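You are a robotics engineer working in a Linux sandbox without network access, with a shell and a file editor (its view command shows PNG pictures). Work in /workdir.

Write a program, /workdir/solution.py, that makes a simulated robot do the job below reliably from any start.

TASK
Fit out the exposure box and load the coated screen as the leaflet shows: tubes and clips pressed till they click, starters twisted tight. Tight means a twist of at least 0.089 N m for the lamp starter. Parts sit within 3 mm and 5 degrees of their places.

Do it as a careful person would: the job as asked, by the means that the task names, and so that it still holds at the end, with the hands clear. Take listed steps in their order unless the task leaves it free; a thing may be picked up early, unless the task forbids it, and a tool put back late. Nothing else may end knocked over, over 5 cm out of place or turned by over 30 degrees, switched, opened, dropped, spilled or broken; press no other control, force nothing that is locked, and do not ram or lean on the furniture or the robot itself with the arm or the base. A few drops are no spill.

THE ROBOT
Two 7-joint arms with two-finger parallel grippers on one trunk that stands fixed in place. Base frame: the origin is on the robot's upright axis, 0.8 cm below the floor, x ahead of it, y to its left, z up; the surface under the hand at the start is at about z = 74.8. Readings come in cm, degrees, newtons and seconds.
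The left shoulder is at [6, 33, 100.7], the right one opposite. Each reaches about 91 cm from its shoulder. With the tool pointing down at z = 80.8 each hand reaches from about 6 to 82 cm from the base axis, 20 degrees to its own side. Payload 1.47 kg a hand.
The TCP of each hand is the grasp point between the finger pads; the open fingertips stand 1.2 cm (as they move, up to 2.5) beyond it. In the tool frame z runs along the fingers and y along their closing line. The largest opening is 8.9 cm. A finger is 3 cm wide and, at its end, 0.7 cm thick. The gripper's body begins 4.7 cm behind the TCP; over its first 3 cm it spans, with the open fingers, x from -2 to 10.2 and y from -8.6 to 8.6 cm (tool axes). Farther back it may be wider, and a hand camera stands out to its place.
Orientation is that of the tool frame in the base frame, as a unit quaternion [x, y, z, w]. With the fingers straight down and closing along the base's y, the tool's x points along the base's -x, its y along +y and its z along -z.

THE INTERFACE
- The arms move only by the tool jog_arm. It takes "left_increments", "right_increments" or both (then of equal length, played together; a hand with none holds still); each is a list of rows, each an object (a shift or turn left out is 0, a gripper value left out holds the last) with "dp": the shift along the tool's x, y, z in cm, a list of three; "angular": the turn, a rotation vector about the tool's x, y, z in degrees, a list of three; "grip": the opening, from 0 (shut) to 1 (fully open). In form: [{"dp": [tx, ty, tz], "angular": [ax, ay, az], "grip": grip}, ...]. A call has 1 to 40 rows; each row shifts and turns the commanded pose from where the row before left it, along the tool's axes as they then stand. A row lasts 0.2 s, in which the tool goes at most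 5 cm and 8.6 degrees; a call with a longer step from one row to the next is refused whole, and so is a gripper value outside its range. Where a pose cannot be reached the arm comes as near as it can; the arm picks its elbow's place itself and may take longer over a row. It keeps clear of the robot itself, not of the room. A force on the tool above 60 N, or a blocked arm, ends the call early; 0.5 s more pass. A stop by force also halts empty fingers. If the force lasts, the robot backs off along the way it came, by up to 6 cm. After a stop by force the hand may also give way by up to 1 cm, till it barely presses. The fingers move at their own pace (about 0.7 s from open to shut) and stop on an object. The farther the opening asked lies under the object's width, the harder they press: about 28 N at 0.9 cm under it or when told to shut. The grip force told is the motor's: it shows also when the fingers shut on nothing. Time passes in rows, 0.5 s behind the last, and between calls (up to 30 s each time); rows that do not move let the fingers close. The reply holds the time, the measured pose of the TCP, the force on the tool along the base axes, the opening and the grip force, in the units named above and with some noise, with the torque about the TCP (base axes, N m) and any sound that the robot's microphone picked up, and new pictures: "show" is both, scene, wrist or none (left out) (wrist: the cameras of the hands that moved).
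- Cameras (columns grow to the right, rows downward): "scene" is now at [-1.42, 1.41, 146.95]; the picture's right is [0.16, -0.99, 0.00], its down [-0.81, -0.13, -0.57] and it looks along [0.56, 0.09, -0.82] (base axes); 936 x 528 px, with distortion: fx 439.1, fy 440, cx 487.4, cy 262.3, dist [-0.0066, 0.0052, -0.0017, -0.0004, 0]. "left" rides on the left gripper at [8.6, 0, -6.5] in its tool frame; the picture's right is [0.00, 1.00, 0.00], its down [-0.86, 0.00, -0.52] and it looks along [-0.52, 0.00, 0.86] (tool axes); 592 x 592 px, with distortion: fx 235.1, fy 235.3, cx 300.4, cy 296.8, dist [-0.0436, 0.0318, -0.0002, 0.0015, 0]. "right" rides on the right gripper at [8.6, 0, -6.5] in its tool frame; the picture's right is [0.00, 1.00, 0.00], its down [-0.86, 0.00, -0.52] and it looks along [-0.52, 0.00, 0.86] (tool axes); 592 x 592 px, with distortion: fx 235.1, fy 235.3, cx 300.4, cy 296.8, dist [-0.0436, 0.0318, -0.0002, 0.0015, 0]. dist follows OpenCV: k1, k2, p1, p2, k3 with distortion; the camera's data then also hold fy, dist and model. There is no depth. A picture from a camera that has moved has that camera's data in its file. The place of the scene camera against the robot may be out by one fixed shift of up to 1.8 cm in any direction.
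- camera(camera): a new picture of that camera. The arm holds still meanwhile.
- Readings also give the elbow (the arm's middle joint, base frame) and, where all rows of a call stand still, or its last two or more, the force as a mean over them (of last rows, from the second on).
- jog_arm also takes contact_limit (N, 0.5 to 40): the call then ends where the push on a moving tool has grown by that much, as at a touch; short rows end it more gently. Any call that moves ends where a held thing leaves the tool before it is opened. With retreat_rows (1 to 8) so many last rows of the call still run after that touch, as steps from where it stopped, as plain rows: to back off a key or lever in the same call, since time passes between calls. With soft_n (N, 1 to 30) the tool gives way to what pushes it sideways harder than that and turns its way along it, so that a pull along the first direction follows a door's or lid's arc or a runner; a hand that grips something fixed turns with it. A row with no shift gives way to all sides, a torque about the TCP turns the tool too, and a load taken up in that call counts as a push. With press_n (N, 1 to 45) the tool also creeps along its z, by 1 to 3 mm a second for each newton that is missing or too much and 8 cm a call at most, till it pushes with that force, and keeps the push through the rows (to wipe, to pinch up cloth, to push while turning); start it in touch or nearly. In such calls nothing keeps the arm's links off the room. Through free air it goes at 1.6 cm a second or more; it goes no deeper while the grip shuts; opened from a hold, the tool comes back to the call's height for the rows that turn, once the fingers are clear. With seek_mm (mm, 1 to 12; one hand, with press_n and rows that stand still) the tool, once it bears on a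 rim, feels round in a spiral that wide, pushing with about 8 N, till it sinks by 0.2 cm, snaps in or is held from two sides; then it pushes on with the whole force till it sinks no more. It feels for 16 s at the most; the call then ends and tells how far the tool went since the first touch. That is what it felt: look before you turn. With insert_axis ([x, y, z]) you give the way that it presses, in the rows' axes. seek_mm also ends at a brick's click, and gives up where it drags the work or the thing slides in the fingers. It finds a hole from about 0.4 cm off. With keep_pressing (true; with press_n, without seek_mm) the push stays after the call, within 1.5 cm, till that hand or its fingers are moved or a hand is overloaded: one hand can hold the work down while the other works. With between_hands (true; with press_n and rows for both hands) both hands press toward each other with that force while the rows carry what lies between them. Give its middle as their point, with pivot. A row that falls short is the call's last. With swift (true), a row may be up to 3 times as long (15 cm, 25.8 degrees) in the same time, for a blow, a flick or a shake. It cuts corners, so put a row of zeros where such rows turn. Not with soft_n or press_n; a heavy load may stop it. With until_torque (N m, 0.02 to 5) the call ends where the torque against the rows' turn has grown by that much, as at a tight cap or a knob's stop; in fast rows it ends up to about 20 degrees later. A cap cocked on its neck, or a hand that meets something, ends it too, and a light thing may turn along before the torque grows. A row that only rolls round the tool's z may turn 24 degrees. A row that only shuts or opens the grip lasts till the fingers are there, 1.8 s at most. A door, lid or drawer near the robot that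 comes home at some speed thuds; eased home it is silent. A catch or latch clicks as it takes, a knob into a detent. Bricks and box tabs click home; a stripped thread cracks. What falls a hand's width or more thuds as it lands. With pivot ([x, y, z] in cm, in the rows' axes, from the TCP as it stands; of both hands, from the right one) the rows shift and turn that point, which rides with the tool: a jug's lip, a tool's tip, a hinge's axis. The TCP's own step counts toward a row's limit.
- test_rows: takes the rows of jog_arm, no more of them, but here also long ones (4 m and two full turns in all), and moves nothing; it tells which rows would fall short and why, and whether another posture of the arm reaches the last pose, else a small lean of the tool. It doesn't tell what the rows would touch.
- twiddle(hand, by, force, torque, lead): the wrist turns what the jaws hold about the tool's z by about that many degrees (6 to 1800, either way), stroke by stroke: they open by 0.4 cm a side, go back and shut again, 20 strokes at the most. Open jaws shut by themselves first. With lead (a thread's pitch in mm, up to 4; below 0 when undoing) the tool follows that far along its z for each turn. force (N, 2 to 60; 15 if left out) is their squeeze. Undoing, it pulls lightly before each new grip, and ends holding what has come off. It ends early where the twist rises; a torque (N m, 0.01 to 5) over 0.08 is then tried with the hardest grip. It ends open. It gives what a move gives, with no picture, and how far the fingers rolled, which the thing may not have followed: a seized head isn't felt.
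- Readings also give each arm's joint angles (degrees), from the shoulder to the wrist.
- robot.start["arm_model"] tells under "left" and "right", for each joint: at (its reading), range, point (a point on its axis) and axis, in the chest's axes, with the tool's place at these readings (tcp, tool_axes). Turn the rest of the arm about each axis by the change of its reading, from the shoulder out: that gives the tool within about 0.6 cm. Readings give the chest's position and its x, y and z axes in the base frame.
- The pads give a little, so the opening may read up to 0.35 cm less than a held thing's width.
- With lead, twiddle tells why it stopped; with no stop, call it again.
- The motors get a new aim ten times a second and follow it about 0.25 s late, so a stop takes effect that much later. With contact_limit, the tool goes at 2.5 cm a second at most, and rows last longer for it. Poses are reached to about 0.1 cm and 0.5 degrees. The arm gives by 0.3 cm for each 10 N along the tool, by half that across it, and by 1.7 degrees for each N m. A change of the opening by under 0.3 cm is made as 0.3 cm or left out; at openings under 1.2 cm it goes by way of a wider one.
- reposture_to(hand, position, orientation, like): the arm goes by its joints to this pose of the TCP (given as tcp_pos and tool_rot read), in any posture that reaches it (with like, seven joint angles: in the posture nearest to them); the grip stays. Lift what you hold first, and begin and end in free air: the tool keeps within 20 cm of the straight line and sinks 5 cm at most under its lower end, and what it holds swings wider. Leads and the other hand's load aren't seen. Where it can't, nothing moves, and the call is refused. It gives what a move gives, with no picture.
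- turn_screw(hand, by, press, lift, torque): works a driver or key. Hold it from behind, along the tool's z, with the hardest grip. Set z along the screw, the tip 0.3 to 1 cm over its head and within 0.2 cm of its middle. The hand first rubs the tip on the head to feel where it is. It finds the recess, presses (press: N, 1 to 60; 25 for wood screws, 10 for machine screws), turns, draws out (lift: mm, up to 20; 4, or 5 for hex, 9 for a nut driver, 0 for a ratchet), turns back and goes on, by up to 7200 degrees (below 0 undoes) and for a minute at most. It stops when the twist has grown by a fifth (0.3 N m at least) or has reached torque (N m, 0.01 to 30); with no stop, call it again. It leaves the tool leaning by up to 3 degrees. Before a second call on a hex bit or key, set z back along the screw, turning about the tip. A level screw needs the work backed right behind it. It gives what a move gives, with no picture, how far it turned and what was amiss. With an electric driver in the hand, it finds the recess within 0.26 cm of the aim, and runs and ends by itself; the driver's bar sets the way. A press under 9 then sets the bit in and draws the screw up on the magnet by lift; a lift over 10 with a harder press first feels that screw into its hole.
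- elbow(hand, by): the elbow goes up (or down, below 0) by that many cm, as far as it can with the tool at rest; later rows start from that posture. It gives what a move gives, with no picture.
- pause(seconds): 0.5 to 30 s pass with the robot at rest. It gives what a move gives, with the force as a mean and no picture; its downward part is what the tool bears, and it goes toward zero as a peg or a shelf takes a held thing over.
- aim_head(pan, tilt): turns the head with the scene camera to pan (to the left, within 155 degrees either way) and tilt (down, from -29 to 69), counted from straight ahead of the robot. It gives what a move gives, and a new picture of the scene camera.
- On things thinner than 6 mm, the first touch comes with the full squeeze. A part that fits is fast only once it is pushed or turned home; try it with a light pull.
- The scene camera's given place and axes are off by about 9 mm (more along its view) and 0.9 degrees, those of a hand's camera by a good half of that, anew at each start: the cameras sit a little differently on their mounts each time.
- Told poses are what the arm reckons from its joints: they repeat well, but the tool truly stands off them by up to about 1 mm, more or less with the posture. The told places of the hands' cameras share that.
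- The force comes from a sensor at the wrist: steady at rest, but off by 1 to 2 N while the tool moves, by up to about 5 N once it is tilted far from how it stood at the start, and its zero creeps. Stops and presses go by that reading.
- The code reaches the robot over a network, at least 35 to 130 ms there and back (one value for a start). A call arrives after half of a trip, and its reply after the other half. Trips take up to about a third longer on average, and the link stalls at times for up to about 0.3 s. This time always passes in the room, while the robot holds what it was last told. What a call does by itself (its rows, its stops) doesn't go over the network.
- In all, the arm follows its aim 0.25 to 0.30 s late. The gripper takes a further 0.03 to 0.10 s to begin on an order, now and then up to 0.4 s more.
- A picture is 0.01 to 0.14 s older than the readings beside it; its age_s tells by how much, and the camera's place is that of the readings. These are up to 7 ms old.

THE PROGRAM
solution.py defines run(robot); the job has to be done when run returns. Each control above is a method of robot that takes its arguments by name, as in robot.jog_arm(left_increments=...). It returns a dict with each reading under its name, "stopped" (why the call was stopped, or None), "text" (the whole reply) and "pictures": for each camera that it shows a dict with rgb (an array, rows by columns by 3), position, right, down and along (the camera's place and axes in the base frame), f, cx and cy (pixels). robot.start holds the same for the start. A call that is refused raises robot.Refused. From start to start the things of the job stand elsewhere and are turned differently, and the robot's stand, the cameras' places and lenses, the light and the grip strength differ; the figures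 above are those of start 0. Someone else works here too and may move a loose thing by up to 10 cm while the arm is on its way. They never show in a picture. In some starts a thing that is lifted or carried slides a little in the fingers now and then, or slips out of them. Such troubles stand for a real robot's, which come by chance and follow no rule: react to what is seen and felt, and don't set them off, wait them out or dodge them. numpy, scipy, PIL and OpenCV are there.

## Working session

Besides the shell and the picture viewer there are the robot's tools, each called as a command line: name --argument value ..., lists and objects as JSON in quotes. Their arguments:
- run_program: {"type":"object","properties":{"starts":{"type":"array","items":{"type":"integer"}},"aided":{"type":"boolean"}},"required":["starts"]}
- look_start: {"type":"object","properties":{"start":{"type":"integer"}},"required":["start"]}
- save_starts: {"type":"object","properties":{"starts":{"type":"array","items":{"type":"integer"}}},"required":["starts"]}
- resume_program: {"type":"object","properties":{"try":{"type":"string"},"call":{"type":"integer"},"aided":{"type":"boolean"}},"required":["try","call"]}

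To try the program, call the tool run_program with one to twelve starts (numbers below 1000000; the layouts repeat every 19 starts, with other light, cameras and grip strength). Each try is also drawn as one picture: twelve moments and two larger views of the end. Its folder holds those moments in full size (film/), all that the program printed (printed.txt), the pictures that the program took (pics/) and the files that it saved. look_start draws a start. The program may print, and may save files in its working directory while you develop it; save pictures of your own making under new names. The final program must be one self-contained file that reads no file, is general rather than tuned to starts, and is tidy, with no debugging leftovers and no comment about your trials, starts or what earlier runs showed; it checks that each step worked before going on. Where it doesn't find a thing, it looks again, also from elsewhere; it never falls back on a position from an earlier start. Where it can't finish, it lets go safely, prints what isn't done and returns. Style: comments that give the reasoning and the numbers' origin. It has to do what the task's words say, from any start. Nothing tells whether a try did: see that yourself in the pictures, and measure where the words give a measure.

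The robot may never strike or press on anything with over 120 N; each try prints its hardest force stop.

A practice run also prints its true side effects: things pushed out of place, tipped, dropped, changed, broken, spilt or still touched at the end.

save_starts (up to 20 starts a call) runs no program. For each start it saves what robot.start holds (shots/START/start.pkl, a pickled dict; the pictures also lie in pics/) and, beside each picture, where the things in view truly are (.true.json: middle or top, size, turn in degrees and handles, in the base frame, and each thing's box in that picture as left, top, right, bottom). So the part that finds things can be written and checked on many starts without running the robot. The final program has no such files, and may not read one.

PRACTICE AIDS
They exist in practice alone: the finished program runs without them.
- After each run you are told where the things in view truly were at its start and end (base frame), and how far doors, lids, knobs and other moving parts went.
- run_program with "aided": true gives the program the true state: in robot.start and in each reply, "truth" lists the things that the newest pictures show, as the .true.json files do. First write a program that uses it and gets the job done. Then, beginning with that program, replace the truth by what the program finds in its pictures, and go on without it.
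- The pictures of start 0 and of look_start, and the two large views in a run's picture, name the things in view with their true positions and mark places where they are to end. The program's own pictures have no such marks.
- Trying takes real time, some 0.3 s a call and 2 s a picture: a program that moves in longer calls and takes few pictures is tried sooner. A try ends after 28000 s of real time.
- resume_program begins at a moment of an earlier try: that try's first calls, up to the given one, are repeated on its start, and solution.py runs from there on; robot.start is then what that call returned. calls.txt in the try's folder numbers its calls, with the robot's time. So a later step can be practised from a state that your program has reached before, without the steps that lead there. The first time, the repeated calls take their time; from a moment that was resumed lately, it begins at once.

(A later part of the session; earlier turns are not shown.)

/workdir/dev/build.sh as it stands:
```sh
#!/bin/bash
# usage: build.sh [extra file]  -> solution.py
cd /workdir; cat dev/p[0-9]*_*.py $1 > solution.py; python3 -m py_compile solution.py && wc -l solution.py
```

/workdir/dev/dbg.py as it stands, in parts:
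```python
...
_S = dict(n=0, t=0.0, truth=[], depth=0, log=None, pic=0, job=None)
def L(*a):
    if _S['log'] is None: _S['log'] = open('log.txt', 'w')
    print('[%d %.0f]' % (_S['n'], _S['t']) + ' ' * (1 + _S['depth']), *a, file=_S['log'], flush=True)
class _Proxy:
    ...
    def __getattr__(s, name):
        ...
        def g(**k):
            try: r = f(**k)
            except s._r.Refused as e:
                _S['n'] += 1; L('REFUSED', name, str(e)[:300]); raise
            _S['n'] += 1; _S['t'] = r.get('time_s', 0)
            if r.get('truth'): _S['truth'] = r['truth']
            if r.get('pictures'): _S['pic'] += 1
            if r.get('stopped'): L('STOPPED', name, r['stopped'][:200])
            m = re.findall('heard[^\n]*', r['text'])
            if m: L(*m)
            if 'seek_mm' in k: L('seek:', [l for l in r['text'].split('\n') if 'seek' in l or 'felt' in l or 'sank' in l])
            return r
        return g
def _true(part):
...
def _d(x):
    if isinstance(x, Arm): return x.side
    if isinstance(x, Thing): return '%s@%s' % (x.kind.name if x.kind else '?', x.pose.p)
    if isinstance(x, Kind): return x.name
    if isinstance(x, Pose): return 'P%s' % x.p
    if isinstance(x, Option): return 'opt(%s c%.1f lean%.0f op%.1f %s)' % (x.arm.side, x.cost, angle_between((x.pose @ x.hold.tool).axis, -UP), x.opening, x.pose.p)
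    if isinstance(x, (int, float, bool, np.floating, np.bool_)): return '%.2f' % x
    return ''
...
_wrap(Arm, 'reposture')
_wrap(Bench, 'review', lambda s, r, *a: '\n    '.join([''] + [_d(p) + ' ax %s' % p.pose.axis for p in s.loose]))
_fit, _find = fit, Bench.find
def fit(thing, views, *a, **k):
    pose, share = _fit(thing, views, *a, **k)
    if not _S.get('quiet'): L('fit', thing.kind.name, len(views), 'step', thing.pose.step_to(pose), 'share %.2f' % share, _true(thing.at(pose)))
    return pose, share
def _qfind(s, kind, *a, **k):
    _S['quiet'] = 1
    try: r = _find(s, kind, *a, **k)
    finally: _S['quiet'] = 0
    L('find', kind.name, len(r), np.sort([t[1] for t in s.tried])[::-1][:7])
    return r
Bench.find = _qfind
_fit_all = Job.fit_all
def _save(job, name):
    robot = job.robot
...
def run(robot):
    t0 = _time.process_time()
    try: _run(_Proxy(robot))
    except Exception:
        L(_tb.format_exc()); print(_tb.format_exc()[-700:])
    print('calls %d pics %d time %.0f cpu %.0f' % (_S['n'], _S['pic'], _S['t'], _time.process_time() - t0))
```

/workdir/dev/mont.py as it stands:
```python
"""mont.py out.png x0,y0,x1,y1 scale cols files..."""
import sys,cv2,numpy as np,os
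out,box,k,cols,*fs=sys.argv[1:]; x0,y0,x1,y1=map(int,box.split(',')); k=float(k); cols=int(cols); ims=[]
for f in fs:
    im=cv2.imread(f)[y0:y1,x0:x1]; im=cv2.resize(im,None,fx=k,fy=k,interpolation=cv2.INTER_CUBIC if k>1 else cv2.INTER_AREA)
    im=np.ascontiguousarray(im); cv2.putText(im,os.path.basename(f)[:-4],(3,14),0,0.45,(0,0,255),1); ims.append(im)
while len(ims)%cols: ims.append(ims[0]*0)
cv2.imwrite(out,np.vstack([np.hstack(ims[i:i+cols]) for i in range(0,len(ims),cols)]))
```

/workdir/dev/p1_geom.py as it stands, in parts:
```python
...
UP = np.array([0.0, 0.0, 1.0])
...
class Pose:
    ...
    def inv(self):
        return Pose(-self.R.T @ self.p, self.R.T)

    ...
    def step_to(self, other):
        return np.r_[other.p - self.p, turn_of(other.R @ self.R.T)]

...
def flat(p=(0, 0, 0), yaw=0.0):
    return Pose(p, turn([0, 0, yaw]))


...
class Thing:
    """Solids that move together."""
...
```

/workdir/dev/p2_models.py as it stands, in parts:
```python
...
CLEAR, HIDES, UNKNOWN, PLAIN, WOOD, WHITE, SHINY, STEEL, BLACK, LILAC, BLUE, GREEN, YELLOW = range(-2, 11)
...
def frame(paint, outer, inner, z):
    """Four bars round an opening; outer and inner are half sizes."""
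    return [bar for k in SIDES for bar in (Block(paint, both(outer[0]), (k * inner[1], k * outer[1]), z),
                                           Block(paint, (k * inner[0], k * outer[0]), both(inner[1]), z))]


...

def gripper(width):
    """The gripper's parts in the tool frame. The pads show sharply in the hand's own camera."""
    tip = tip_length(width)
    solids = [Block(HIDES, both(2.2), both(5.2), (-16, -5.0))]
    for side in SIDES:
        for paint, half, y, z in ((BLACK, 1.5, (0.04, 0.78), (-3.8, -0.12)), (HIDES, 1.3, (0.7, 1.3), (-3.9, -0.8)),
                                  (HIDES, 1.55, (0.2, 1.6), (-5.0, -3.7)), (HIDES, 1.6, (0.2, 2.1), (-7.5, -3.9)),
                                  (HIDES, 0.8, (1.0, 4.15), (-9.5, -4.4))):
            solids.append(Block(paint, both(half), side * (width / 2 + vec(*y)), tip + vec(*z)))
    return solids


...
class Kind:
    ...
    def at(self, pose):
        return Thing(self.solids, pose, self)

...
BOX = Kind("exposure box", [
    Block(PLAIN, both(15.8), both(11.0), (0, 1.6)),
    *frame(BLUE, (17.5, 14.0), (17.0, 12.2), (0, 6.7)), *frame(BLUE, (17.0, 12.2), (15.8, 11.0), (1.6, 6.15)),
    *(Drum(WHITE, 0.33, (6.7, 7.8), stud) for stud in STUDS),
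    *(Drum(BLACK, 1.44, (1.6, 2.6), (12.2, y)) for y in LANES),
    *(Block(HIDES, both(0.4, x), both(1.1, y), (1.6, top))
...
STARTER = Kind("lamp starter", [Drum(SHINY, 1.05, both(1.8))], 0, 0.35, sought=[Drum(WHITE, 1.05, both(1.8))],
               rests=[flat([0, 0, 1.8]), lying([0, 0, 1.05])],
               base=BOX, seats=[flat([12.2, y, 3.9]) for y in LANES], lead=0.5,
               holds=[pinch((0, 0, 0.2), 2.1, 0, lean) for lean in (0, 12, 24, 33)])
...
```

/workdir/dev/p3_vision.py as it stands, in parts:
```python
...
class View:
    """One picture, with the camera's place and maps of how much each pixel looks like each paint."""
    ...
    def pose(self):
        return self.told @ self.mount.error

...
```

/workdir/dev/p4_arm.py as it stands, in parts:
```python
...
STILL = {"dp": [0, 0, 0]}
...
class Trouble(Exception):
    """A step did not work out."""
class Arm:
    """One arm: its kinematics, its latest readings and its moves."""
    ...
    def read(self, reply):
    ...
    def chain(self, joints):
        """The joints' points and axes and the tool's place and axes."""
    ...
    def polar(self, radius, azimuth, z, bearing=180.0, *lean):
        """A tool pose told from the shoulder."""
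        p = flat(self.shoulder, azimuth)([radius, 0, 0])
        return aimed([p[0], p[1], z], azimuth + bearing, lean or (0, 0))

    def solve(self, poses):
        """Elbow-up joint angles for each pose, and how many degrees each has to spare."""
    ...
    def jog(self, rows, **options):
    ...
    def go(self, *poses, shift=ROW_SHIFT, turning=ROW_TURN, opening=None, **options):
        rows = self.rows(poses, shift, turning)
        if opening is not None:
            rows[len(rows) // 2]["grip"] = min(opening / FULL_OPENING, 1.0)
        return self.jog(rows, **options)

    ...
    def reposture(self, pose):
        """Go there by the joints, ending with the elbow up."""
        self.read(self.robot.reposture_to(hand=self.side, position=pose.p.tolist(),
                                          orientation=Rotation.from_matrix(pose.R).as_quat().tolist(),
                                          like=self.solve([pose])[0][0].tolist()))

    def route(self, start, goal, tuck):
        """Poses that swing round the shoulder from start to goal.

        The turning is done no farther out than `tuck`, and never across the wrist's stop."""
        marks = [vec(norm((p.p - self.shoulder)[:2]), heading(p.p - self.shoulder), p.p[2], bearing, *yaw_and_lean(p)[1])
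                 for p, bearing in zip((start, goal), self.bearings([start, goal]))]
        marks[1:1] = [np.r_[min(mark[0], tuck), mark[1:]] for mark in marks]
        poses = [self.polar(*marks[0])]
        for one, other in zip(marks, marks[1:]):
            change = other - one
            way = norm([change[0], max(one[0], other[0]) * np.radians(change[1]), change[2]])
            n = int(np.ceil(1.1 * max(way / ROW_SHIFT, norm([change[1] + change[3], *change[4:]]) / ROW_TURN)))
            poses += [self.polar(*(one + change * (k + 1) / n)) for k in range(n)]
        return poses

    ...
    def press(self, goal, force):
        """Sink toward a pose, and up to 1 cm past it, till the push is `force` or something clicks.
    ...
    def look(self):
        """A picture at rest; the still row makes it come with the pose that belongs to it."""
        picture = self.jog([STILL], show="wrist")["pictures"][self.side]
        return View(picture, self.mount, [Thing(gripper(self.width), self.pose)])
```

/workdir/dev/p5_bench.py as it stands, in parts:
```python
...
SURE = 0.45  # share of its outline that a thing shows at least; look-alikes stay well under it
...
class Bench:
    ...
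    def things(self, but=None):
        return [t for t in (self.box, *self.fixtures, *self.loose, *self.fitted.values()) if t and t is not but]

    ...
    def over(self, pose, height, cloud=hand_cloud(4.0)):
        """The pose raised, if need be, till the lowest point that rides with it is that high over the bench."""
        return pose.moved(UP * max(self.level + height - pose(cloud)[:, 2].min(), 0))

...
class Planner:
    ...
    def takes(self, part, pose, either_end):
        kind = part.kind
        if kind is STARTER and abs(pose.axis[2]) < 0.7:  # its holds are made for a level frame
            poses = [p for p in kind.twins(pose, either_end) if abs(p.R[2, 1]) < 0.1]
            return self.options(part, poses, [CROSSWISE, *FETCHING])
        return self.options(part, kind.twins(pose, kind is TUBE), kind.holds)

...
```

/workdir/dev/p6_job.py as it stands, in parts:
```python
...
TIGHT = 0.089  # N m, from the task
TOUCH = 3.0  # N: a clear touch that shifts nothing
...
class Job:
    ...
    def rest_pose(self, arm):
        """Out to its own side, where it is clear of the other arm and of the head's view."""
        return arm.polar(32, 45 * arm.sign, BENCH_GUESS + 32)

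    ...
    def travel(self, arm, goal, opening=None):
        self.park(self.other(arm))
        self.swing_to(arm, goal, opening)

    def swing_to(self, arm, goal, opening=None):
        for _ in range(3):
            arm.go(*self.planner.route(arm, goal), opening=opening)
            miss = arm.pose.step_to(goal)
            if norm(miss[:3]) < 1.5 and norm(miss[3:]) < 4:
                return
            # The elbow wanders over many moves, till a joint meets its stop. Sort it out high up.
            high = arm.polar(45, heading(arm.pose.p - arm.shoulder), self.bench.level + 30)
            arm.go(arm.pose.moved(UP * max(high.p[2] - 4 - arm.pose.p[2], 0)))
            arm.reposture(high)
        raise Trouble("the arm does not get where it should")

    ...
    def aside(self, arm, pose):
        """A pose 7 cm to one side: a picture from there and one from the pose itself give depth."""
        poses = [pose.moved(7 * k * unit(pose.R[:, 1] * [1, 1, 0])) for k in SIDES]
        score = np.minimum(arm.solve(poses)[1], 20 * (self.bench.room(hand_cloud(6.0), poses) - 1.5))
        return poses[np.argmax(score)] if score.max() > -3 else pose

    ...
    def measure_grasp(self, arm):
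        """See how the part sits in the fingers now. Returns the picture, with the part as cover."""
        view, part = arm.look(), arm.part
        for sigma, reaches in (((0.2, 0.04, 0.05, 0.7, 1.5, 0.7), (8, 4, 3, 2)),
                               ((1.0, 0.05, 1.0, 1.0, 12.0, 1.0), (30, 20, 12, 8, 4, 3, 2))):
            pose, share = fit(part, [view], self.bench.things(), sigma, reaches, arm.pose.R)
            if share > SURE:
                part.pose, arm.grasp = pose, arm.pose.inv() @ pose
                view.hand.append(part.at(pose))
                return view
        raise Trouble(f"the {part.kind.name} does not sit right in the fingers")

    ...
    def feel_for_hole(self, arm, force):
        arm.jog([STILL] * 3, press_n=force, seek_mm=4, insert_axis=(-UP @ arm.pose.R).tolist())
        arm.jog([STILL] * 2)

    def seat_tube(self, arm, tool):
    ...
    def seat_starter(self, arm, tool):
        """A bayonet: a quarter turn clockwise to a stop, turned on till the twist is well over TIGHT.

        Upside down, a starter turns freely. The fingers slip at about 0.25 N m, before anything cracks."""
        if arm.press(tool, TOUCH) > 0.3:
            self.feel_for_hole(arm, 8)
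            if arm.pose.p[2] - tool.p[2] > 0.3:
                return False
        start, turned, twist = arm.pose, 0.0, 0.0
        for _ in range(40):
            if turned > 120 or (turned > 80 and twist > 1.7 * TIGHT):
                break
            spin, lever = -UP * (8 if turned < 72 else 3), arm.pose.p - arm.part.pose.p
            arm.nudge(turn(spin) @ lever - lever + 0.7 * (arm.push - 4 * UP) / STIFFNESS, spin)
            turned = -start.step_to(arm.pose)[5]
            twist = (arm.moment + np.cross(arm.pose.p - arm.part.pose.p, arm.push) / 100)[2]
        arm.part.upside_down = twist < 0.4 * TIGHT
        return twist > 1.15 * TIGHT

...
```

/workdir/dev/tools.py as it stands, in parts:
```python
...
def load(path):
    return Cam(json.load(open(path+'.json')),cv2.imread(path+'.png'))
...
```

run_program --starts '[0]' --aided true

```text
start 0: the program ran to its end; ended at 88 s after 29 calls; force stops 0; side effects: none; picture: runs/021_start0/film.png
truly, at the start (base frame, cm): exposure box middle [46.5, 22.0, 78.7], turned -6.0 degrees; acrylic pane middle [35.3, 63.0, 77.0], turned -90.0 degrees; coated screen middle [67.6, 64.8, 76.5], turned 40.0 degrees; pressure pad middle [65.3, -19.4, 78.2], turned 102.0 degrees; steel weight middle [50.3, -0.9, 78.6], turned 90.0 degrees; steel weight middle [50.3, -8.9, 78.6], turned 90.0 degrees; lamp tube middle [28.7, -11.3, 76.7], turned -90.0 degrees; lamp tube middle [33.4, -11.3, 76.7], turned -90.0 degrees; lamp tube middle [38.1, -11.3, 76.7], turned -90.0 degrees; lamp starter middle [55.2, -17.6, 76.5], turned 155.0 degrees; lamp starter middle [44.1, -5.3, 77.2], turned 90.0 degrees; lamp starter middle [45.1, -9.1, 76.5], turned -77.0 degrees; pane clip middle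 [42.7, -15.7, 76.4], turned 90.0 degrees; pane clip middle [44.0, -22.9, 76.4], turned 90.0 degrees; pane clip middle [50.6, -16.6, 76.4], turned 90.0 degrees; pane clip middle [54.7, -31.6, 75.8], turned -8.0 degrees
truly, at the end (base frame, cm): exposure box middle [46.5, 22.0, 78.7], turned -6.0 degrees; acrylic pane middle [35.3, 63.0, 77.0], turned -90.0 degrees; coated screen middle [67.6, 64.8, 76.5], turned 40.0 degrees; pressure pad middle [65.3, -19.4, 78.2], turned 102.0 degrees; steel weight middle [50.3, -0.9, 78.6], turned 90.0 degrees; steel weight middle [50.3, -8.9, 78.6], turned 90.0 degrees; lamp tube middle [28.7, -11.3, 76.7], turned -90.0 degrees; lamp tube middle [33.4, -11.3, 76.7], turned -90.0 degrees; lamp tube middle [38.1, -11.3, 76.7], turned -90.0 degrees; lamp starter middle [55.2, -17.6, 76.5], turned 155.0 degrees; lamp starter middle [44.1, -5.3, 77.2], turned 90.0 degrees; lamp starter middle [45.1, -9.1, 76.5], turned -77.0 degrees; pane clip middle [42.7, -15.7, 76.4], turned 90.0 degrees; pane clip middle [44.0, -22.9, 76.4], turned 90.0 degrees; pane clip middle [50.6, -16.6, 76.4], turned 90.0 degrees; pane clip middle [54.7, -31.6, 75.8], turned -8.0 degrees
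```

```bash
cd /workdir && cat runs/021_start0/log.txt
```

```text
49 -55 93 [-0.18  0.08  0.01  0.15 -0.21 -0.23] [ 32.   7.  24. 116.  -3.  58.   2.]
49 -55 86 [ 0.07  0.07  0.01 -0.15  0.21  0.03] [ 33.  13.  23. 121.  -7.  47.   5.]
49 -63 93 [ 0.03  0.03  0.03 -0.35  0.08 -0.33] [ 44.   7.  20. 116.  -3.  58.   2.]
49 -63 86 [ 0.02  0.06  0.01  0.1  -0.06  0.18] [ 44.  12.  19. 121.  -5.  47.   4.]
49 -70 93 [-0.12 -0.08 -0.17 -0.32 -0.06 -0.2 ] [ 46.   6.  25. 116.  -3.  59.   2.]
49 -70 86 [ 0.05  0.01  0.06  0.09 -0.07 -0.2 ] [ 50.  12.  20. 121.  -6.  47.   4.]
60 -60 93 [ 0.11 -0.03  0.3  -0.41 -0.03  0.  ] [49. 28. 14. 87. -7. 67.  4.]
60 -60 86 [-0.1   0.01  0.   -0.16 -0.04  0.41] [49. 32. 13. 92. -8. 57.  5.]
60 -66 93 [-0.19 -0.06  0.08  0.    0.   -0.34] [51. 28. 18. 87. -9. 67.  6.]
60 -66 86 [-0.02  0.02 -0.13 -0.16 -0.03  0.17] [ 53.  32.  16.  92. -10.  57.   6.]
68 -56 93 [-0.03 -0.   -0.12 -0.06 -0.36 -0.21] [50. 49. 12. 52. -9. 80.  4.]
68 -56 86 [ 0.04  0.04  0.06 -0.2   0.11 -0.21] [ 49.  50.  12.  62. -10.  69.   5.]
68 -62 93 [ 0.07 -0.06  0.02 -0.16 -0.04 -0.15] [ 56.  48.  13.  53. -10.  80.   4.]
68 -62 86 [ 0.07  0.07  0.02 -0.16 -0.04  0.01] [ 55.  50.  13.  61. -10.  70.   5.]
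40 -60 93 [ 0.05 -0.04  0.   -0.3   0.17  0.26] [ 44. -11.  16. 135.   3.  56.  -3.]
40 -60 86 [-0.02 -0.04  0.05  0.21  0.14  0.16] [ 43.  -4.  17. 141.   2.  43.  -2.]
40 -68 93 [-0.13  0.07 -0.06 -0.22 -0.13 -0.27] [ 45. -11.  22. 134.   5.  56.  -4.]
40 -68 86 [ 0.04 -0.06 -0.02  0.32  0.06  0.24] [ 45.  -4.  23. 141.   3.  43.  -2.]
```

```bash
cd /workdir && cat > dev/x9.py <<'EOF'

np.set_printoptions(linewidth=200, precision=2, suppress=True)
def run(robot):
    job=Job(robot); a=job.arms[0]; B=job.bench
    for arm in reversed(job.arms): arm.reposture(job.rest_pose(arm))
    f=open('log.txt','w'); B.box=BOX.at(flat([46.52,22.09,74.86],-6.1))
    part=STARTER.at(flat([28.32,-10.77,77.19])); B.loose.append(part)
    take=min((o for o in job.planner.takes(part,part.pose,False).values() if o.arm is a),key=cost_of)
    tool=take.pose@take.hold.tool; clear=5.3
    g=job.aside(a,B.over(tool,9)); job.travel(a,g,3.7)
    print(g.p,a.pose.step_to(g),a.joints,file=f); r=a.jog([STILL]); print(a.pose.step_to(g),r['text'],file=f)
    g=B.over(tool,clear); r=a.go(g,shift=0.5,turning=4.0,contact_limit=5)
    print(g.p,a.pose.step_to(g),r['text'],file=f)
EOF
dev/build.sh dev/x9.py; python3 - <<'EOF'
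import json
for n in ('522_left','533_left','546_left'): print(json.load(open(f'/workdir/data/r20/{n}.json'))['position'],json.load(open(f'/workdir/data/r20/{n}.json'))['along'])
EOF
```

```text
1553 solution.py
[38.65, -14.77, 92.61] [-0.2576, 0.4448, -0.8577]
[38.57, -14.81, 92.67] [-0.2556, 0.4514, -0.8549]
[38.59, -14.81, 92.85] [-0.2548, 0.4414, -0.8603]
```

resume_program --try "runs/021_start0" --call 2

```text
start 0: the program ran to its end; ended at 19 s after 5 calls; force stops 0; side effects: none; picture: runs/022_start0/film.png
truly, at the start (base frame, cm): exposure box middle [46.5, 22.0, 78.7], turned -6.0 degrees; acrylic pane middle [35.3, 63.0, 77.0], turned -90.0 degrees; coated screen middle [67.6, 64.8, 76.5], turned 40.0 degrees; pressure pad middle [65.3, -19.4, 78.2], turned 102.0 degrees; steel weight middle [50.3, -0.9, 78.6], turned 90.0 degrees; steel weight middle [50.3, -8.9, 78.6], turned 90.0 degrees; lamp tube middle [28.7, -11.3, 76.7], turned -90.0 degrees; lamp tube middle [33.4, -11.3, 76.7], turned -90.0 degrees; lamp tube middle [38.1, -11.3, 76.7], turned -90.0 degrees; lamp starter middle [55.2, -17.6, 76.5], turned 155.0 degrees; lamp starter middle [44.1, -5.3, 77.2], turned 90.0 degrees; lamp starter middle [45.1, -9.1, 76.5], turned -77.0 degrees; pane clip middle [42.7, -15.7, 76.4], turned 90.0 degrees; pane clip middle [44.0, -22.9, 76.4], turned 90.0 degrees; pane clip middle [50.6, -16.6, 76.4], turned 90.0 degrees; pane clip middle [54.7, -31.6, 75.8], turned -8.0 degrees
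truly, at the end (base frame, cm): exposure box middle [46.5, 22.0, 78.7], turned -6.0 degrees; acrylic pane middle [35.3, 63.0, 77.0], turned -90.0 degrees; coated screen middle [67.6, 64.8, 76.5], turned 40.0 degrees; pressure pad middle [65.3, -19.4, 78.2], turned 102.0 degrees; steel weight middle [50.3, -0.9, 78.6], turned 90.0 degrees; steel weight middle [50.3, -8.9, 78.6], turned 90.0 degrees; lamp tube middle [28.7, -11.3, 76.7], turned -90.0 degrees; lamp tube middle [33.4, -11.3, 76.7], turned -90.0 degrees; lamp tube middle [38.1, -11.3, 76.7], turned -90.0 degrees; lamp starter middle [55.2, -17.6, 76.5], turned 155.0 degrees; lamp starter middle [44.1, -5.3, 77.2], turned 90.0 degrees; lamp starter middle [45.1, -9.1, 76.5], turned -77.0 degrees; pane clip middle [42.7, -15.7, 76.4], turned 90.0 degrees; pane clip middle [44.0, -22.9, 76.4], turned 90.0 degrees; pane clip middle [50.6, -16.6, 76.4], turned 90.0 degrees; pane clip middle [54.7, -31.6, 75.8], turned -8.0 degrees
```

```bash
cd /workdir && cat runs/022*/log.txt | grep -v "^right\|^chest\|^head"
```

```text
[34.38 -7.27 86.13] [-0.03  0.09 -0.21  0.27  0.24  0.  ] [ 11.2  16.6  45.8 120.2 -15.9  48.9   6.4]
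[-0.05  0.06 -0.22  0.27  0.24 -0.1 ] time_s: 15.4
left_tcp_pos: [34.43, -7.33, 86.35]
left_tool_rot: [0.866, -0.499, 0.003, 0.001]
left_force: [-0.3, -0.1, 0.1]
left_mean force: [-0.14, 0.04, -0.06]
left_moment: [0.01, -0.04, 0.0]
left_grip_width: 3.69
left_grip_force: 0.0
left_joint angles: [11.2, 16.6, 45.8, 120.2, -15.8, 48.9, 6.3]
left_elbow: [16.9, 26.99, 127.72]
left joints allow a turn about the tool's z of: [210.0, -180.0]
[ 28.32 -10.77  82.43] [ 0.03 -0.06  0.01 -0.3   0.17  0.26] time_s: 19.4
left_tcp_pos: [28.29, -10.71, 82.42]
left_tool_rot: [0.865, -0.502, 0.0, -0.003]
left_force: [-0.1, -0.6, -0.1]
left_moment: [0.1, -0.01, 0.0]
left_grip_width: 3.69
left_grip_force: 0.0
left_joint angles: [20.6, 21.6, 44.1, 121.8, -21.8, 44.8, 18.2]
left_elbow: [18.1, 24.49, 126.61]
left joints allow a turn about the tool's z of: [220.0, -170.0]
```

```bash
cd /workdir && cat > dev/x9.py <<'EOF'

np.set_printoptions(linewidth=200, precision=2, suppress=True)
def run(robot):
    job=Job(robot); B=job.bench
    for arm in reversed(job.arms): arm.reposture(job.rest_pose(arm))
    f=open('log.txt','w'); B.box=BOX.at(flat([46.52,22.09,74.86],-6.1))
    a=job.arms[1]
    def show(tag,r,g):
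        ideal=a.chain(a.solve([a.pose])[0])[0][0,3]; now=a.chain(a.joints[None])[0][0,3]
        print(tag,r['time_s'],a.joints.round(),'el off',(now-ideal).round(1),'miss',a.pose.step_to(g)[:3],file=f)
    for k,(r,az,b,ln) in enumerate(((52,20,180,0),(66,50,100,0),(32,-45,180,0),(55,20,260,0),(50,40,60,-48),(32,-45,180,0),(68,45,280,0),(50,0,80,0),(68,45,280,0),(50,0,80,0),(68,45,280,0),(50,0,80,0))):
        g=a.polar(r,az,98,b,0,ln); rep=a.go(*a.route(a.pose,g,99)); show('go   ',rep,g)
        if k in (0,1,3,4,6,11):
            rep=a.read(robot.elbow(hand=a.side,by=20)); show('elbow',rep,g)
            if k==0: print([l for l in rep['text'].split('\n') if not re.match('(left|right|time|chest|head)[_ ]',l)],file=f)
EOF
dev/build.sh dev/x9.py
```

```text
1555 solution.py
```

resume_program --try "runs/021_start0" --call 2

```text
start 0: the program ran to its end; ended at 92 s after 20 calls; force stops 0; side effects: none; picture: runs/023_start0/film.png
truly, at the start (base frame, cm): exposure box middle [46.5, 22.0, 78.7], turned -6.0 degrees; acrylic pane middle [35.3, 63.0, 77.0], turned -90.0 degrees; coated screen middle [67.6, 64.8, 76.5], turned 40.0 degrees; pressure pad middle [65.3, -19.4, 78.2], turned 102.0 degrees; steel weight middle [50.3, -0.9, 78.6], turned 90.0 degrees; steel weight middle [50.3, -8.9, 78.6], turned 90.0 degrees; lamp tube middle [28.7, -11.3, 76.7], turned -90.0 degrees; lamp tube middle [33.4, -11.3, 76.7], turned -90.0 degrees; lamp tube middle [38.1, -11.3, 76.7], turned -90.0 degrees; lamp starter middle [55.2, -17.6, 76.5], turned 155.0 degrees; lamp starter middle [44.1, -5.3, 77.2], turned 90.0 degrees; lamp starter middle [45.1, -9.1, 76.5], turned -77.0 degrees; pane clip middle [42.7, -15.7, 76.4], turned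 90.0 degrees; pane clip middle [44.0, -22.9, 76.4], turned 90.0 degrees; pane clip middle [50.6, -16.6, 76.4], turned 90.0 degrees; pane clip middle [54.7, -31.6, 75.8], turned -8.0 degrees
truly, at the end (base frame, cm): exposure box middle [46.5, 22.0, 78.7], turned -6.0 degrees; acrylic pane middle [35.3, 63.0, 77.0], turned -90.0 degrees; coated screen middle [67.6, 64.8, 76.5], turned 40.0 degrees; pressure pad middle [65.3, -19.4, 78.2], turned 102.0 degrees; steel weight middle [50.3, -0.9, 78.6], turned 90.0 degrees; steel weight middle [50.3, -8.9, 78.6], turned 90.0 degrees; lamp tube middle [28.7, -11.3, 76.7], turned -90.0 degrees; lamp tube middle [33.4, -11.3, 76.7], turned -90.0 degrees; lamp tube middle [38.1, -11.3, 76.7], turned -90.0 degrees; lamp starter middle [55.2, -17.6, 76.5], turned 155.0 degrees; lamp starter middle [44.1, -5.3, 77.2], turned 90.0 degrees; lamp starter middle [45.1, -9.1, 76.5], turned -77.0 degrees; pane clip middle [42.7, -15.7, 76.4], turned 90.0 degrees; pane clip middle [44.0, -22.9, 76.4], turned 90.0 degrees; pane clip middle [50.6, -16.6, 76.4], turned 90.0 degrees; pane clip middle [54.7, -31.6, 75.8], turned -8.0 degrees
```

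```bash
cd /workdir && cat runs/023*/log.txt
```

```text
go    12.8 [ -7.  11.  29. 103.  -6.  68.   4.] el off [ 0.8 -2.1 -0.1] miss [0.01 0.05 0.04]
elbow 13.7 [ -7.  10.  30. 104.  -6.  68.   4.] el off [ 0.8 -2.  -0.1] miss [0.05 0.08 0.04]
[]
go    16.6 [ 37.  44.  26.  55. -18.  84.  88.] el off [ 2.6 -1.9 -0.5] miss [-0.15  0.14 -0.1 ]
elbow 17.8 [45. 42. 10. 55. -7. 83. 83.] el off [ 1.  -0.8 -0.1] miss [-0.   -0.01 -0.07]
go    24.9 [-15. -34. -26. 143. -15.  69.  14.] el off [-5.4 -6.3 -1. ] miss [-0.04  0.    0.29]
go    29.8 [ 25.  15.  -6.  95.   2.  69. -81.] el off [-0.2  0.6  0. ] miss [-0.29  0.2  -0.04]
elbow 30.7 [ 25.  15.  -6.  96.   2.  69. -81.] el off [-0.2  0.6 -0. ] miss [-0.22  0.22 -0.09]
go    36.6 [ 40.  -1. -17. 126.  58.  58.  69.] el off [ 0.  -0.1  0. ] miss [-0.07 -0.02  0.  ]
elbow 37.5 [ 40.  -1. -17. 126.  58.  58.  69.] el off [ 0.  -0.1  0. ] miss [-0.1  -0.    0.02]
go    42.8 [  3. -41. -39. 142. -26.  74.  25.] el off [ -8.5 -11.6  -3.1] miss [ 0.12 -0.11 -0.29]
go    50.1 [  52.   52.  -18.   38.   15.   91. -105.] el off [-1.   1.  -0.2] miss [ 0.27 -0.14 -0.15]
elbow 51.0 [  52.   52.  -18.   38.   15.   91. -105.] el off [-1.   1.  -0.1] miss [ 0.25 -0.09 -0.14]
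go    58.6 [ 73.  28. -85. 108.  29.  72.  79.] el off [ 1.2 11.8 -2.9] miss [ 0.   -0.02  0.11]
go    66.1 [  51.   52.  -16.   39.   13.   91. -104.] el off [-0.9  1.  -0.2] miss [0.1  0.06 0.04]
go    73.7 [ 72.  26. -83. 107.  28.  72.  79.] el off [ 1.1 11.2 -2.6] miss [-0.07 -0.02  0.19]
go    82.2 [  51.   54.  -17.   36.   13.   92. -104.] el off [-0.8  0.9 -0.1] miss [-0.2   0.05  0.11]
go    90.6 [ 73.  25. -84. 108.  27.  72.  81.] el off [ 1.  10.8 -2.4] miss [ 0.15 -0.14 -0.05]
elbow 91.6 [ 67.  15. -74. 108.  16.  68.  88.] el off [ 0.3  6.6 -0.8] miss [ 0.09 -0.05 -0.03]
```

```bash
cd /workdir && python3 - <<'EOF'
import re
def sub(f,a,b):
    s=open(f).read(); assert s.count(a)==1,(f,a,s.count(a)); open(f,'w').write(s.replace(a,b))
sub('dev/p2_models.py','''def gripper(width):
    """The gripper's parts in the tool frame. The pads show sharply in the hand's own camera."""''','''def gripper(width, pads=HIDES):
    """The gripper's parts in the tool frame."""''')
sub('dev/p2_models.py','((BLACK, 1.5, (0.04, 0.78)','((pads, 1.5, (0.04, 0.78)')
sub('dev/p4_arm.py','''        return View(picture, self.mount, [Thing(gripper(self.width), self.pose)])''','''        pads = BLACK if self.width > 8 else HIDES  # wide open they show sharply; beside a part they shade it
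        return View(picture, self.mount, [Thing(gripper(self.width, pads), self.pose)])''')
sub('dev/p4_arm.py','''    def route(self, start, goal, tuck):''','''    def raise_elbow(self):
        """Left to itself the elbow wanders down to the side over many moves, till the arm locks."""
        now, best = self.chain(np.vstack([self.joints, self.solve([self.pose])[0]]))[0][:, 3, 2]
        if now < best - 1.2:
            self.read(self.robot.elbow(hand=self.side, by=20))

    def route(self, start, goal, tuck):''')
sub('dev/p6_job.py','''            arm.go(*self.planner.route(arm, goal), opening=opening)
''','''            arm.go(*self.planner.route(arm, goal), opening=opening)
            arm.raise_elbow()
''')
sub('dev/p6_job.py','''            # The elbow wanders over many moves, till a joint meets its stop. Sort it out high up.''','''            # A joint has met its stop. Sort that out high up.''')
sub('dev/p6_job.py','''        for sigma, reaches in (((0.2, 0.04, 0.05, 0.7, 1.5, 0.7), (8, 4, 3, 2)),
                               ((1.0, 0.05, 1.0, 1.0, 12.0, 1.0), (30, 20, 12, 8, 4, 3, 2))):
            pose, share = fit(part, [view], self.bench.things(), sigma, reaches, arm.pose.R)
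            if share > SURE:
                part.pose, arm.grasp = pose, arm.pose.inv() @ pose
                view.hand.append(part.at(pose))
                return view
        raise Trouble(f"the {part.kind.name} does not sit right in the fingers")''','''        needed = SURE
        for sigma, reaches in (((0.2, 0.04, 0.05, 0.7, 1.5, 0.7), (8, 4, 3, 2)),
                               ((0.6, 0.05, 0.6, 1.0, 8.0, 1.0), (24, 12, 8, 4, 3, 2))):
            pose, share = fit(part, [view], self.bench.things(), sigma, reaches, arm.pose.R)
            if share > needed:
                part.pose, arm.grasp = pose, arm.pose.inv() @ pose
                break
            needed = max(SURE, share + 0.25)
        view.hand.append(part.at(part.pose))
        return view''')
sub('dev/p6_job.py','''        arm.jog([STILL] * 3, press_n=force, seek_mm=4, insert_axis=(-UP @ arm.pose.R).tolist())
        arm.jog([STILL] * 2)
''','''        """Whether the part sank into a hole nearby, or proved to be in one."""
        reply = arm.jog([STILL] * 3, press_n=force, seek_mm=4, insert_axis=(-UP @ arm.pose.R).tolist())
        arm.jog([STILL] * 2)
        return "sank" in (reply["stopped"] or "")
''')
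sub('dev/p6_job.py','''        if arm.press(tool, TOUCH) > 0.3:
            self.feel_for_hole(arm, 8)
            if arm.pose.p[2] - tool.p[2] > 0.3:
                return False
''','''        if arm.press(tool, TOUCH) > 0.2 and not self.feel_for_hole(arm, 8):
            return False
''')
sub('dev/p6_job.py','''        arm.part.upside_down = twist < 0.4 * TIGHT
''','''        if twist < 0.4 * TIGHT:  # it would turn as freely on the socket's rim, but from there it could sink
            arm.part.upside_down = self.feel_for_hole(arm, 8) and start.p[2] - arm.pose.p[2] < 0.25
''')
sub('dev/dbg.py','''            if 'seek_mm' in k: L('seek:', [l for l in r['text'].split('\\n') if 'seek' in l or 'felt' in l or 'sank' in l])
''','''            t = [l for l in r['text'].split('\\n') if l and not re.match('(left|right|time|chest|head|stopped|heard|picture)', l) or 'short' in l or 'first touch' in l]
            if t: L('TEXT', ' | '.join(t)[:300])
            if 'seek_mm' in k: L('seek:', [l for l in r['text'].split('\\n') if not re.match('(left_|right_|time|chest|head|.* joints allow)', l)])
''')
sub('dev/dbg.py','''    return pose, share
def _qfind''','''    if not _S.get('quiet'):
        _REC.append(dict(n=_S['n'], who=_tb.extract_stack()[-2].name, thing=_pl(thing), views=[(v.index, v.width, v.mount.error.p, v.mount.error.R, [_pl(t) for t in v.hand]) for v in views],
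            others=[_pl(t) for t in a[0] if t is not thing and t not in k.get('riders', ())], args=a[1:], riders=[_pl(t) for t in k.get('riders', ())], result=(pose.p, pose.R, share), truth=_S['truth']))
    return pose, share
_REC = []
def _pl(t): return (t.kind.name if t.kind else None, t.pose.p, t.pose.R)
_look = Arm.look
def _l(s):
    v = _look(s); v.index = _S['pic']; v.width = s.width; return v
Arm.look = _l
def _qfind''')
sub('dev/dbg.py','''    print('calls''','''    _pickle.dump(_REC, open('fits.pkl', 'wb'))
    print('calls''')
sub('dev/dbg.py',"""'[%d %.0f]' % (_S['n'], _S['t'])""","""'[%d %.0f p%d]' % (_S['n'], _S['t'], _S['pic'])""")
sub('dev/dbg.py',"""r['stopped'][:200]""","""r['stopped'].split(':',1)[-1][:70]""")
sub('dev/dbg.py',"""'\\n    '.join([''] + [_d(p) + ' ax %s' % p.pose.axis for p in s.loose])""","""' '.join(p.kind.name.split()[1][:3] + str(p.pose.p.round(1)) for p in s.loose)""")
EOF
cat > dev/sub.py <<'EOF'
def sub(f,a,b,n=1):
    f='/workdir/dev/'+f; s=open(f).read(); assert s.count(a)==n,(f,a,s.count(a)); open(f,'w').write(s.replace(a,b))
def between(f,a,b,new):
    """replace from the start of a up to (not including) b"""
    f='/workdir/dev/'+f; s=open(f).read(); assert s.count(a)==1,(f,a,s.count(a)); i=s.index(a); j=s.index(b,i+1) if b else len(s); open(f,'w').write(s[:i]+new+s[j:])
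EOF
dev/build.sh dev/dbg.py
```

```text
1655 solution.py
```

run_program --starts '[0,20,22,25]' --aided true

```text
start 0: the program ran to its end; ended at 1102 s after 618 calls; force stops 0; side effects: none; picture: runs/024_start0/film.png
truly, at the start (base frame, cm): exposure box middle [46.5, 22.0, 78.7], turned -6.0 degrees; acrylic pane middle [35.3, 63.0, 77.0], turned -90.0 degrees; coated screen middle [67.6, 64.8, 76.5], turned 40.0 degrees; pressure pad middle [65.3, -19.4, 78.2], turned 102.0 degrees; steel weight middle [50.3, -0.9, 78.6], turned 90.0 degrees; steel weight middle [50.3, -8.9, 78.6], turned 90.0 degrees; lamp tube middle [28.7, -11.3, 76.7], turned -90.0 degrees; lamp tube middle [33.4, -11.3, 76.7], turned -90.0 degrees; lamp tube middle [38.1, -11.3, 76.7], turned -90.0 degrees; lamp starter middle [55.2, -17.6, 76.5], turned 155.0 degrees; lamp starter middle [44.1, -5.3, 77.2], turned 90.0 degrees; lamp starter middle [45.1, -9.1, 76.5], turned -77.0 degrees; pane clip middle [42.7, -15.7, 76.4], turned 90.0 degrees; pane clip middle [44.0, -22.9, 76.4], turned 90.0 degrees; pane clip middle [50.6, -16.6, 76.4], turned 90.0 degrees; pane clip middle [54.7, -31.6, 75.8], turned -8.0 degrees
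truly, at the end (base frame, cm): exposure box middle [46.6, 22.1, 78.7], turned -6.0 degrees; acrylic pane middle [35.6, 63.1, 77.0], turned -90.0 degrees; coated screen middle [67.6, 64.8, 76.5], turned 40.0 degrees; pressure pad middle [65.3, -19.4, 78.2], turned 102.0 degrees; steel weight middle [50.3, -0.9, 78.6], turned 90.0 degrees; steel weight middle [50.3, -8.9, 78.6], turned 90.0 degrees; lamp tube middle [44.2, 28.5, 77.9], turned -6.0 degrees; lamp tube middle [43.6, 22.4, 77.9], turned -6.0 degrees; lamp tube middle [42.9, 16.2, 77.9], turned -6.0 degrees; lamp starter middle [58.7, 20.8, 78.6], turned -57.0 degrees; lamp starter middle [58.0, 14.6, 78.6], turned 99.0 degrees; lamp starter middle [59.3, 26.9, 78.6], turned -75.0 degrees; pane clip middle [42.7, -15.7, 76.4], turned 90.0 degrees; pane clip middle [44.0, -22.9, 76.4], turned 90.0 degrees; pane clip middle [50.6, -16.6, 76.4], turned 90.0 degrees; pane clip middle [54.7, -31.6, 75.8], turned -8.0 degrees
acrylic pane: the box is not where it was
acrylic pane: the box is not where it was
acrylic pane: the box is not where it was
acrylic pane: the box is not where it was
acrylic pane: the box is not where it was
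acrylic pane: the acrylic pane is not where it was
acrylic pane: the box is not where it was
Stopped: cannot fit every acrylic pane.
Not fitted: 1 x acrylic pane, 4 x pane clip, 1 x coated screen, 1 x pressure pad, 2 x steel weight
calls 618 pics 103 time 1102 cpu 51

start 20: the program ran to its end; ended at 988 s after 523 calls; force stops 0; side effects: none; picture: runs/024_start20/film.png
truly, at the start (base frame, cm): exposure box middle [48.7, 20.7, 77.2], turned -91.0 degrees; acrylic pane middle [43.5, 61.4, 75.4], turned -91.0 degrees; coated screen middle [75.7, 64.3, 74.9], turned 64.0 degrees; pressure pad middle [71.3, -18.8, 76.6], turned 77.0 degrees; steel weight middle [67.8, 1.5, 76.7], turned 98.0 degrees; steel weight middle [55.5, -10.9, 77.0], turned 155.0 degrees; lamp tube middle [33.3, -13.9, 75.1], turned -91.0 degrees; lamp tube middle [38.0, -14.0, 75.1], turned -91.0 degrees; lamp tube middle [42.7, -14.1, 75.1], turned -91.0 degrees; lamp starter middle [49.0, -2.8, 75.7], turned 89.0 degrees; lamp starter middle [48.8, -8.2, 75.7], turned 89.0 degrees; lamp starter middle [47.1, -11.5, 74.9], turned 80.0 degrees; pane clip middle [41.0, 0.3, 74.7], turned 119.0 degrees; pane clip middle [48.4, -25.8, 74.8], turned 89.0 degrees; pane clip middle [59.0, -19.7, 74.8], turned -143.0 degrees; pane clip middle [59.9, -29.7, 74.5], turned 162.0 degrees
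truly, at the end (base frame, cm): exposure box middle [48.7, 20.8, 77.2], turned -91.0 degrees; acrylic pane middle [43.7, 61.7, 75.4], turned -91.0 degrees; coated screen middle [75.7, 64.3, 74.9], turned 64.0 degrees; pressure pad middle [71.3, -18.8, 76.6], turned 77.0 degrees; steel weight middle [67.8, 1.5, 76.7], turned 98.0 degrees; steel weight middle [55.5, -10.9, 77.0], turned 155.0 degrees; lamp tube middle [54.9, 23.6, 76.4], turned -91.0 degrees; lamp tube middle [48.8, 23.8, 76.4], turned -91.0 degrees; lamp tube middle [42.6, 23.9, 76.4], turned -92.0 degrees; lamp starter middle [42.2, 8.7, 77.1], turned 58.0 degrees; lamp starter middle [48.4, 8.6, 77.1], turned 102.0 degrees; lamp starter middle [54.6, 8.4, 77.1], turned 143.0 degrees; pane clip middle [41.0, 0.3, 74.7], turned 118.0 degrees; pane clip middle [48.4, -25.8, 74.8], turned 89.0 degrees; pane clip middle [59.0, -19.7, 74.8], turned -143.0 degrees; pane clip middle [59.9, -29.7, 74.5], turned 162.0 degrees
lamp starter: the lamp starter is not where it was
acrylic pane: the box is not where it was
acrylic pane: the box is not where it was
acrylic pane: the box is not where it was
acrylic pane: the box is not where it was
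acrylic pane: the box is not where it was
acrylic pane: the box is not where it was
acrylic pane: the box is not where it was
Stopped: cannot fit every acrylic pane.
Not fitted: 1 x acrylic pane, 4 x pane clip, 1 x coated screen, 1 x pressure pad, 2 x steel weight
calls 523 pics 96 time 988 cpu 45

start 22: the program ran to its end; ended at 1167 s after 632 calls; force stops 0; side effects: none; picture: runs/024_start22/film.png
truly, at the start (base frame, cm): exposure box middle [62.5, 14.6, 77.5], turned 156.0 degrees; acrylic pane middle [66.2, 56.3, 75.7], turned -105.0 degrees; coated screen middle [88.9, 53.0, 75.3], turned 80.0 degrees; pressure pad middle [72.2, -24.0, 77.0], turned -104.0 degrees; steel weight middle [65.1, -11.4, 77.3], turned 76.0 degrees; steel weight middle [64.1, -20.7, 77.3], turned -105.0 degrees; lamp tube middle [41.5, -16.4, 75.5], turned -104.0 degrees; lamp tube middle [46.1, -17.5, 75.5], turned -104.0 degrees; lamp tube middle [50.7, -18.6, 75.5], turned -104.0 degrees; lamp starter middle [57.9, -8.2, 75.3], turned -12.0 degrees; lamp starter middle [58.0, -14.2, 76.0], turned 76.0 degrees; lamp starter middle [56.7, -19.4, 76.0], turned 76.0 degrees; pane clip middle [55.3, -25.1, 75.1], turned 76.0 degrees; pane clip middle [49.3, -33.1, 75.1], turned -7.0 degrees; pane clip middle [61.6, -26.7, 75.1], turned 76.0 degrees; pane clip middle [55.2, -42.1, 74.5], turned 48.0 degrees
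truly, at the end (base frame, cm): exposure box middle [62.4, 14.6, 77.5], turned 156.0 degrees; acrylic pane middle [66.3, 56.4, 75.7], turned -105.0 degrees; coated screen middle [88.9, 53.0, 75.3], turned 80.0 degrees; pressure pad middle [72.2, -24.0, 77.0], turned -104.0 degrees; steel weight middle [65.0, -11.4, 77.3], turned 76.0 degrees; steel weight middle [64.1, -20.7, 77.3], turned -105.0 degrees; lamp tube middle [62.6, 7.7, 76.7], turned -24.0 degrees; lamp tube middle [65.1, 13.4, 76.7], turned -24.0 degrees; lamp tube middle [67.7, 19.0, 76.7], turned -24.0 degrees; lamp starter middle [53.8, 25.3, 77.4], turned -48.0 degrees; lamp starter middle [48.7, 13.9, 77.4], turned 53.0 degrees; lamp starter middle [51.3, 19.6, 77.4], turned 52.0 degrees; pane clip middle [55.2, -25.1, 75.1], turned 76.0 degrees; pane clip middle [49.2, -33.1, 75.1], turned -7.0 degrees; pane clip middle [61.6, -26.7, 75.1], turned 76.0 degrees; pane clip middle [55.2, -42.1, 74.5], turned 48.0 degrees
acrylic pane: the box is not where it was
acrylic pane: the box is not where it was
acrylic pane: the box is not where it was
acrylic pane: the box is not where it was
acrylic pane: the box is not where it was
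acrylic pane: the box is not where it was
acrylic pane: the box is not where it was
Stopped: cannot fit every acrylic pane.
Not fitted: 1 x acrylic pane, 4 x pane clip, 1 x coated screen, 1 x pressure pad, 2 x steel weight
calls 632 pics 101 time 1167 cpu 46

start 25: the program ran to its end; ended at 990 s after 546 calls; force stops 0; side effects: none; picture: runs/024_start25/film.png
truly, at the start (base frame, cm): exposure box middle [54.8, 21.5, 78.8], turned -93.0 degrees; acrylic pane middle [51.7, 62.2, 77.1], turned 85.0 degrees; coated screen middle [82.8, 67.4, 76.6], turned 57.0 degrees; pressure pad middle [77.9, -20.8, 78.3], turned -50.0 degrees; steel weight middle [62.0, -3.9, 78.7], turned 84.0 degrees; steel weight middle [61.2, -11.8, 78.7], turned 84.0 degrees; lamp tube middle [39.5, -12.2, 76.8], turned -96.0 degrees; lamp tube middle [44.1, -12.7, 76.8], turned -96.0 degrees; lamp tube middle [48.8, -13.1, 76.8], turned -96.0 degrees; lamp starter middle [55.9, -2.3, 77.3], turned 84.0 degrees; lamp starter middle [57.0, -6.6, 76.6], turned 79.0 degrees; lamp starter middle [56.5, -10.9, 76.6], turned 93.0 degrees; pane clip middle [54.6, -17.3, 76.5], turned 45.0 degrees; pane clip middle [47.1, -27.6, 76.4], turned -58.0 degrees; pane clip middle [60.8, -19.5, 76.5], turned 84.0 degrees; pane clip middle [57.4, -34.4, 75.9], turned -96.0 degrees
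truly, at the end (base frame, cm): exposure box middle [54.7, 21.5, 78.8], turned -94.0 degrees; acrylic pane middle [52.0, 62.2, 77.1], turned 84.0 degrees; coated screen middle [82.8, 67.4, 76.6], turned 57.0 degrees; pressure pad middle [77.9, -20.8, 78.3], turned -50.0 degrees; steel weight middle [62.0, -3.9, 78.7], turned 84.0 degrees; steel weight middle [61.2, -11.8, 78.7], turned 84.0 degrees; lamp tube middle [61.1, 24.1, 78.1], turned -94.0 degrees; lamp tube middle [48.7, 24.9, 78.1], turned -93.0 degrees; lamp tube middle [54.9, 24.5, 78.1], turned -94.0 degrees; lamp starter middle [47.7, 9.7, 78.8], turned 51.0 degrees; lamp starter middle [60.1, 8.9, 78.8], turned 6.0 degrees; lamp starter middle [53.9, 9.3, 78.8], turned 38.0 degrees; pane clip middle [54.6, -17.3, 76.5], turned 45.0 degrees; pane clip middle [47.1, -27.6, 76.4], turned -58.0 degrees; pane clip middle [60.8, -19.5, 76.5], turned 84.0 degrees; pane clip middle [57.4, -34.4, 75.9], turned -96.0 degrees
lamp starter: the lamp starter is not where it was
acrylic pane: the box is not where it was
acrylic pane: the box is not where it was
acrylic pane: the box is not where it was
acrylic pane: the box is not where it was
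acrylic pane: the box is not where it was
acrylic pane: the box is not where it was
acrylic pane: the box is not where it was
Stopped: cannot fit every acrylic pane.
Not fitted: 1 x acrylic pane, 4 x pane clip, 1 x coated screen, 1 x pressure pad, 2 x steel weight
calls 546 pics 99 time 990 cpu 49
```

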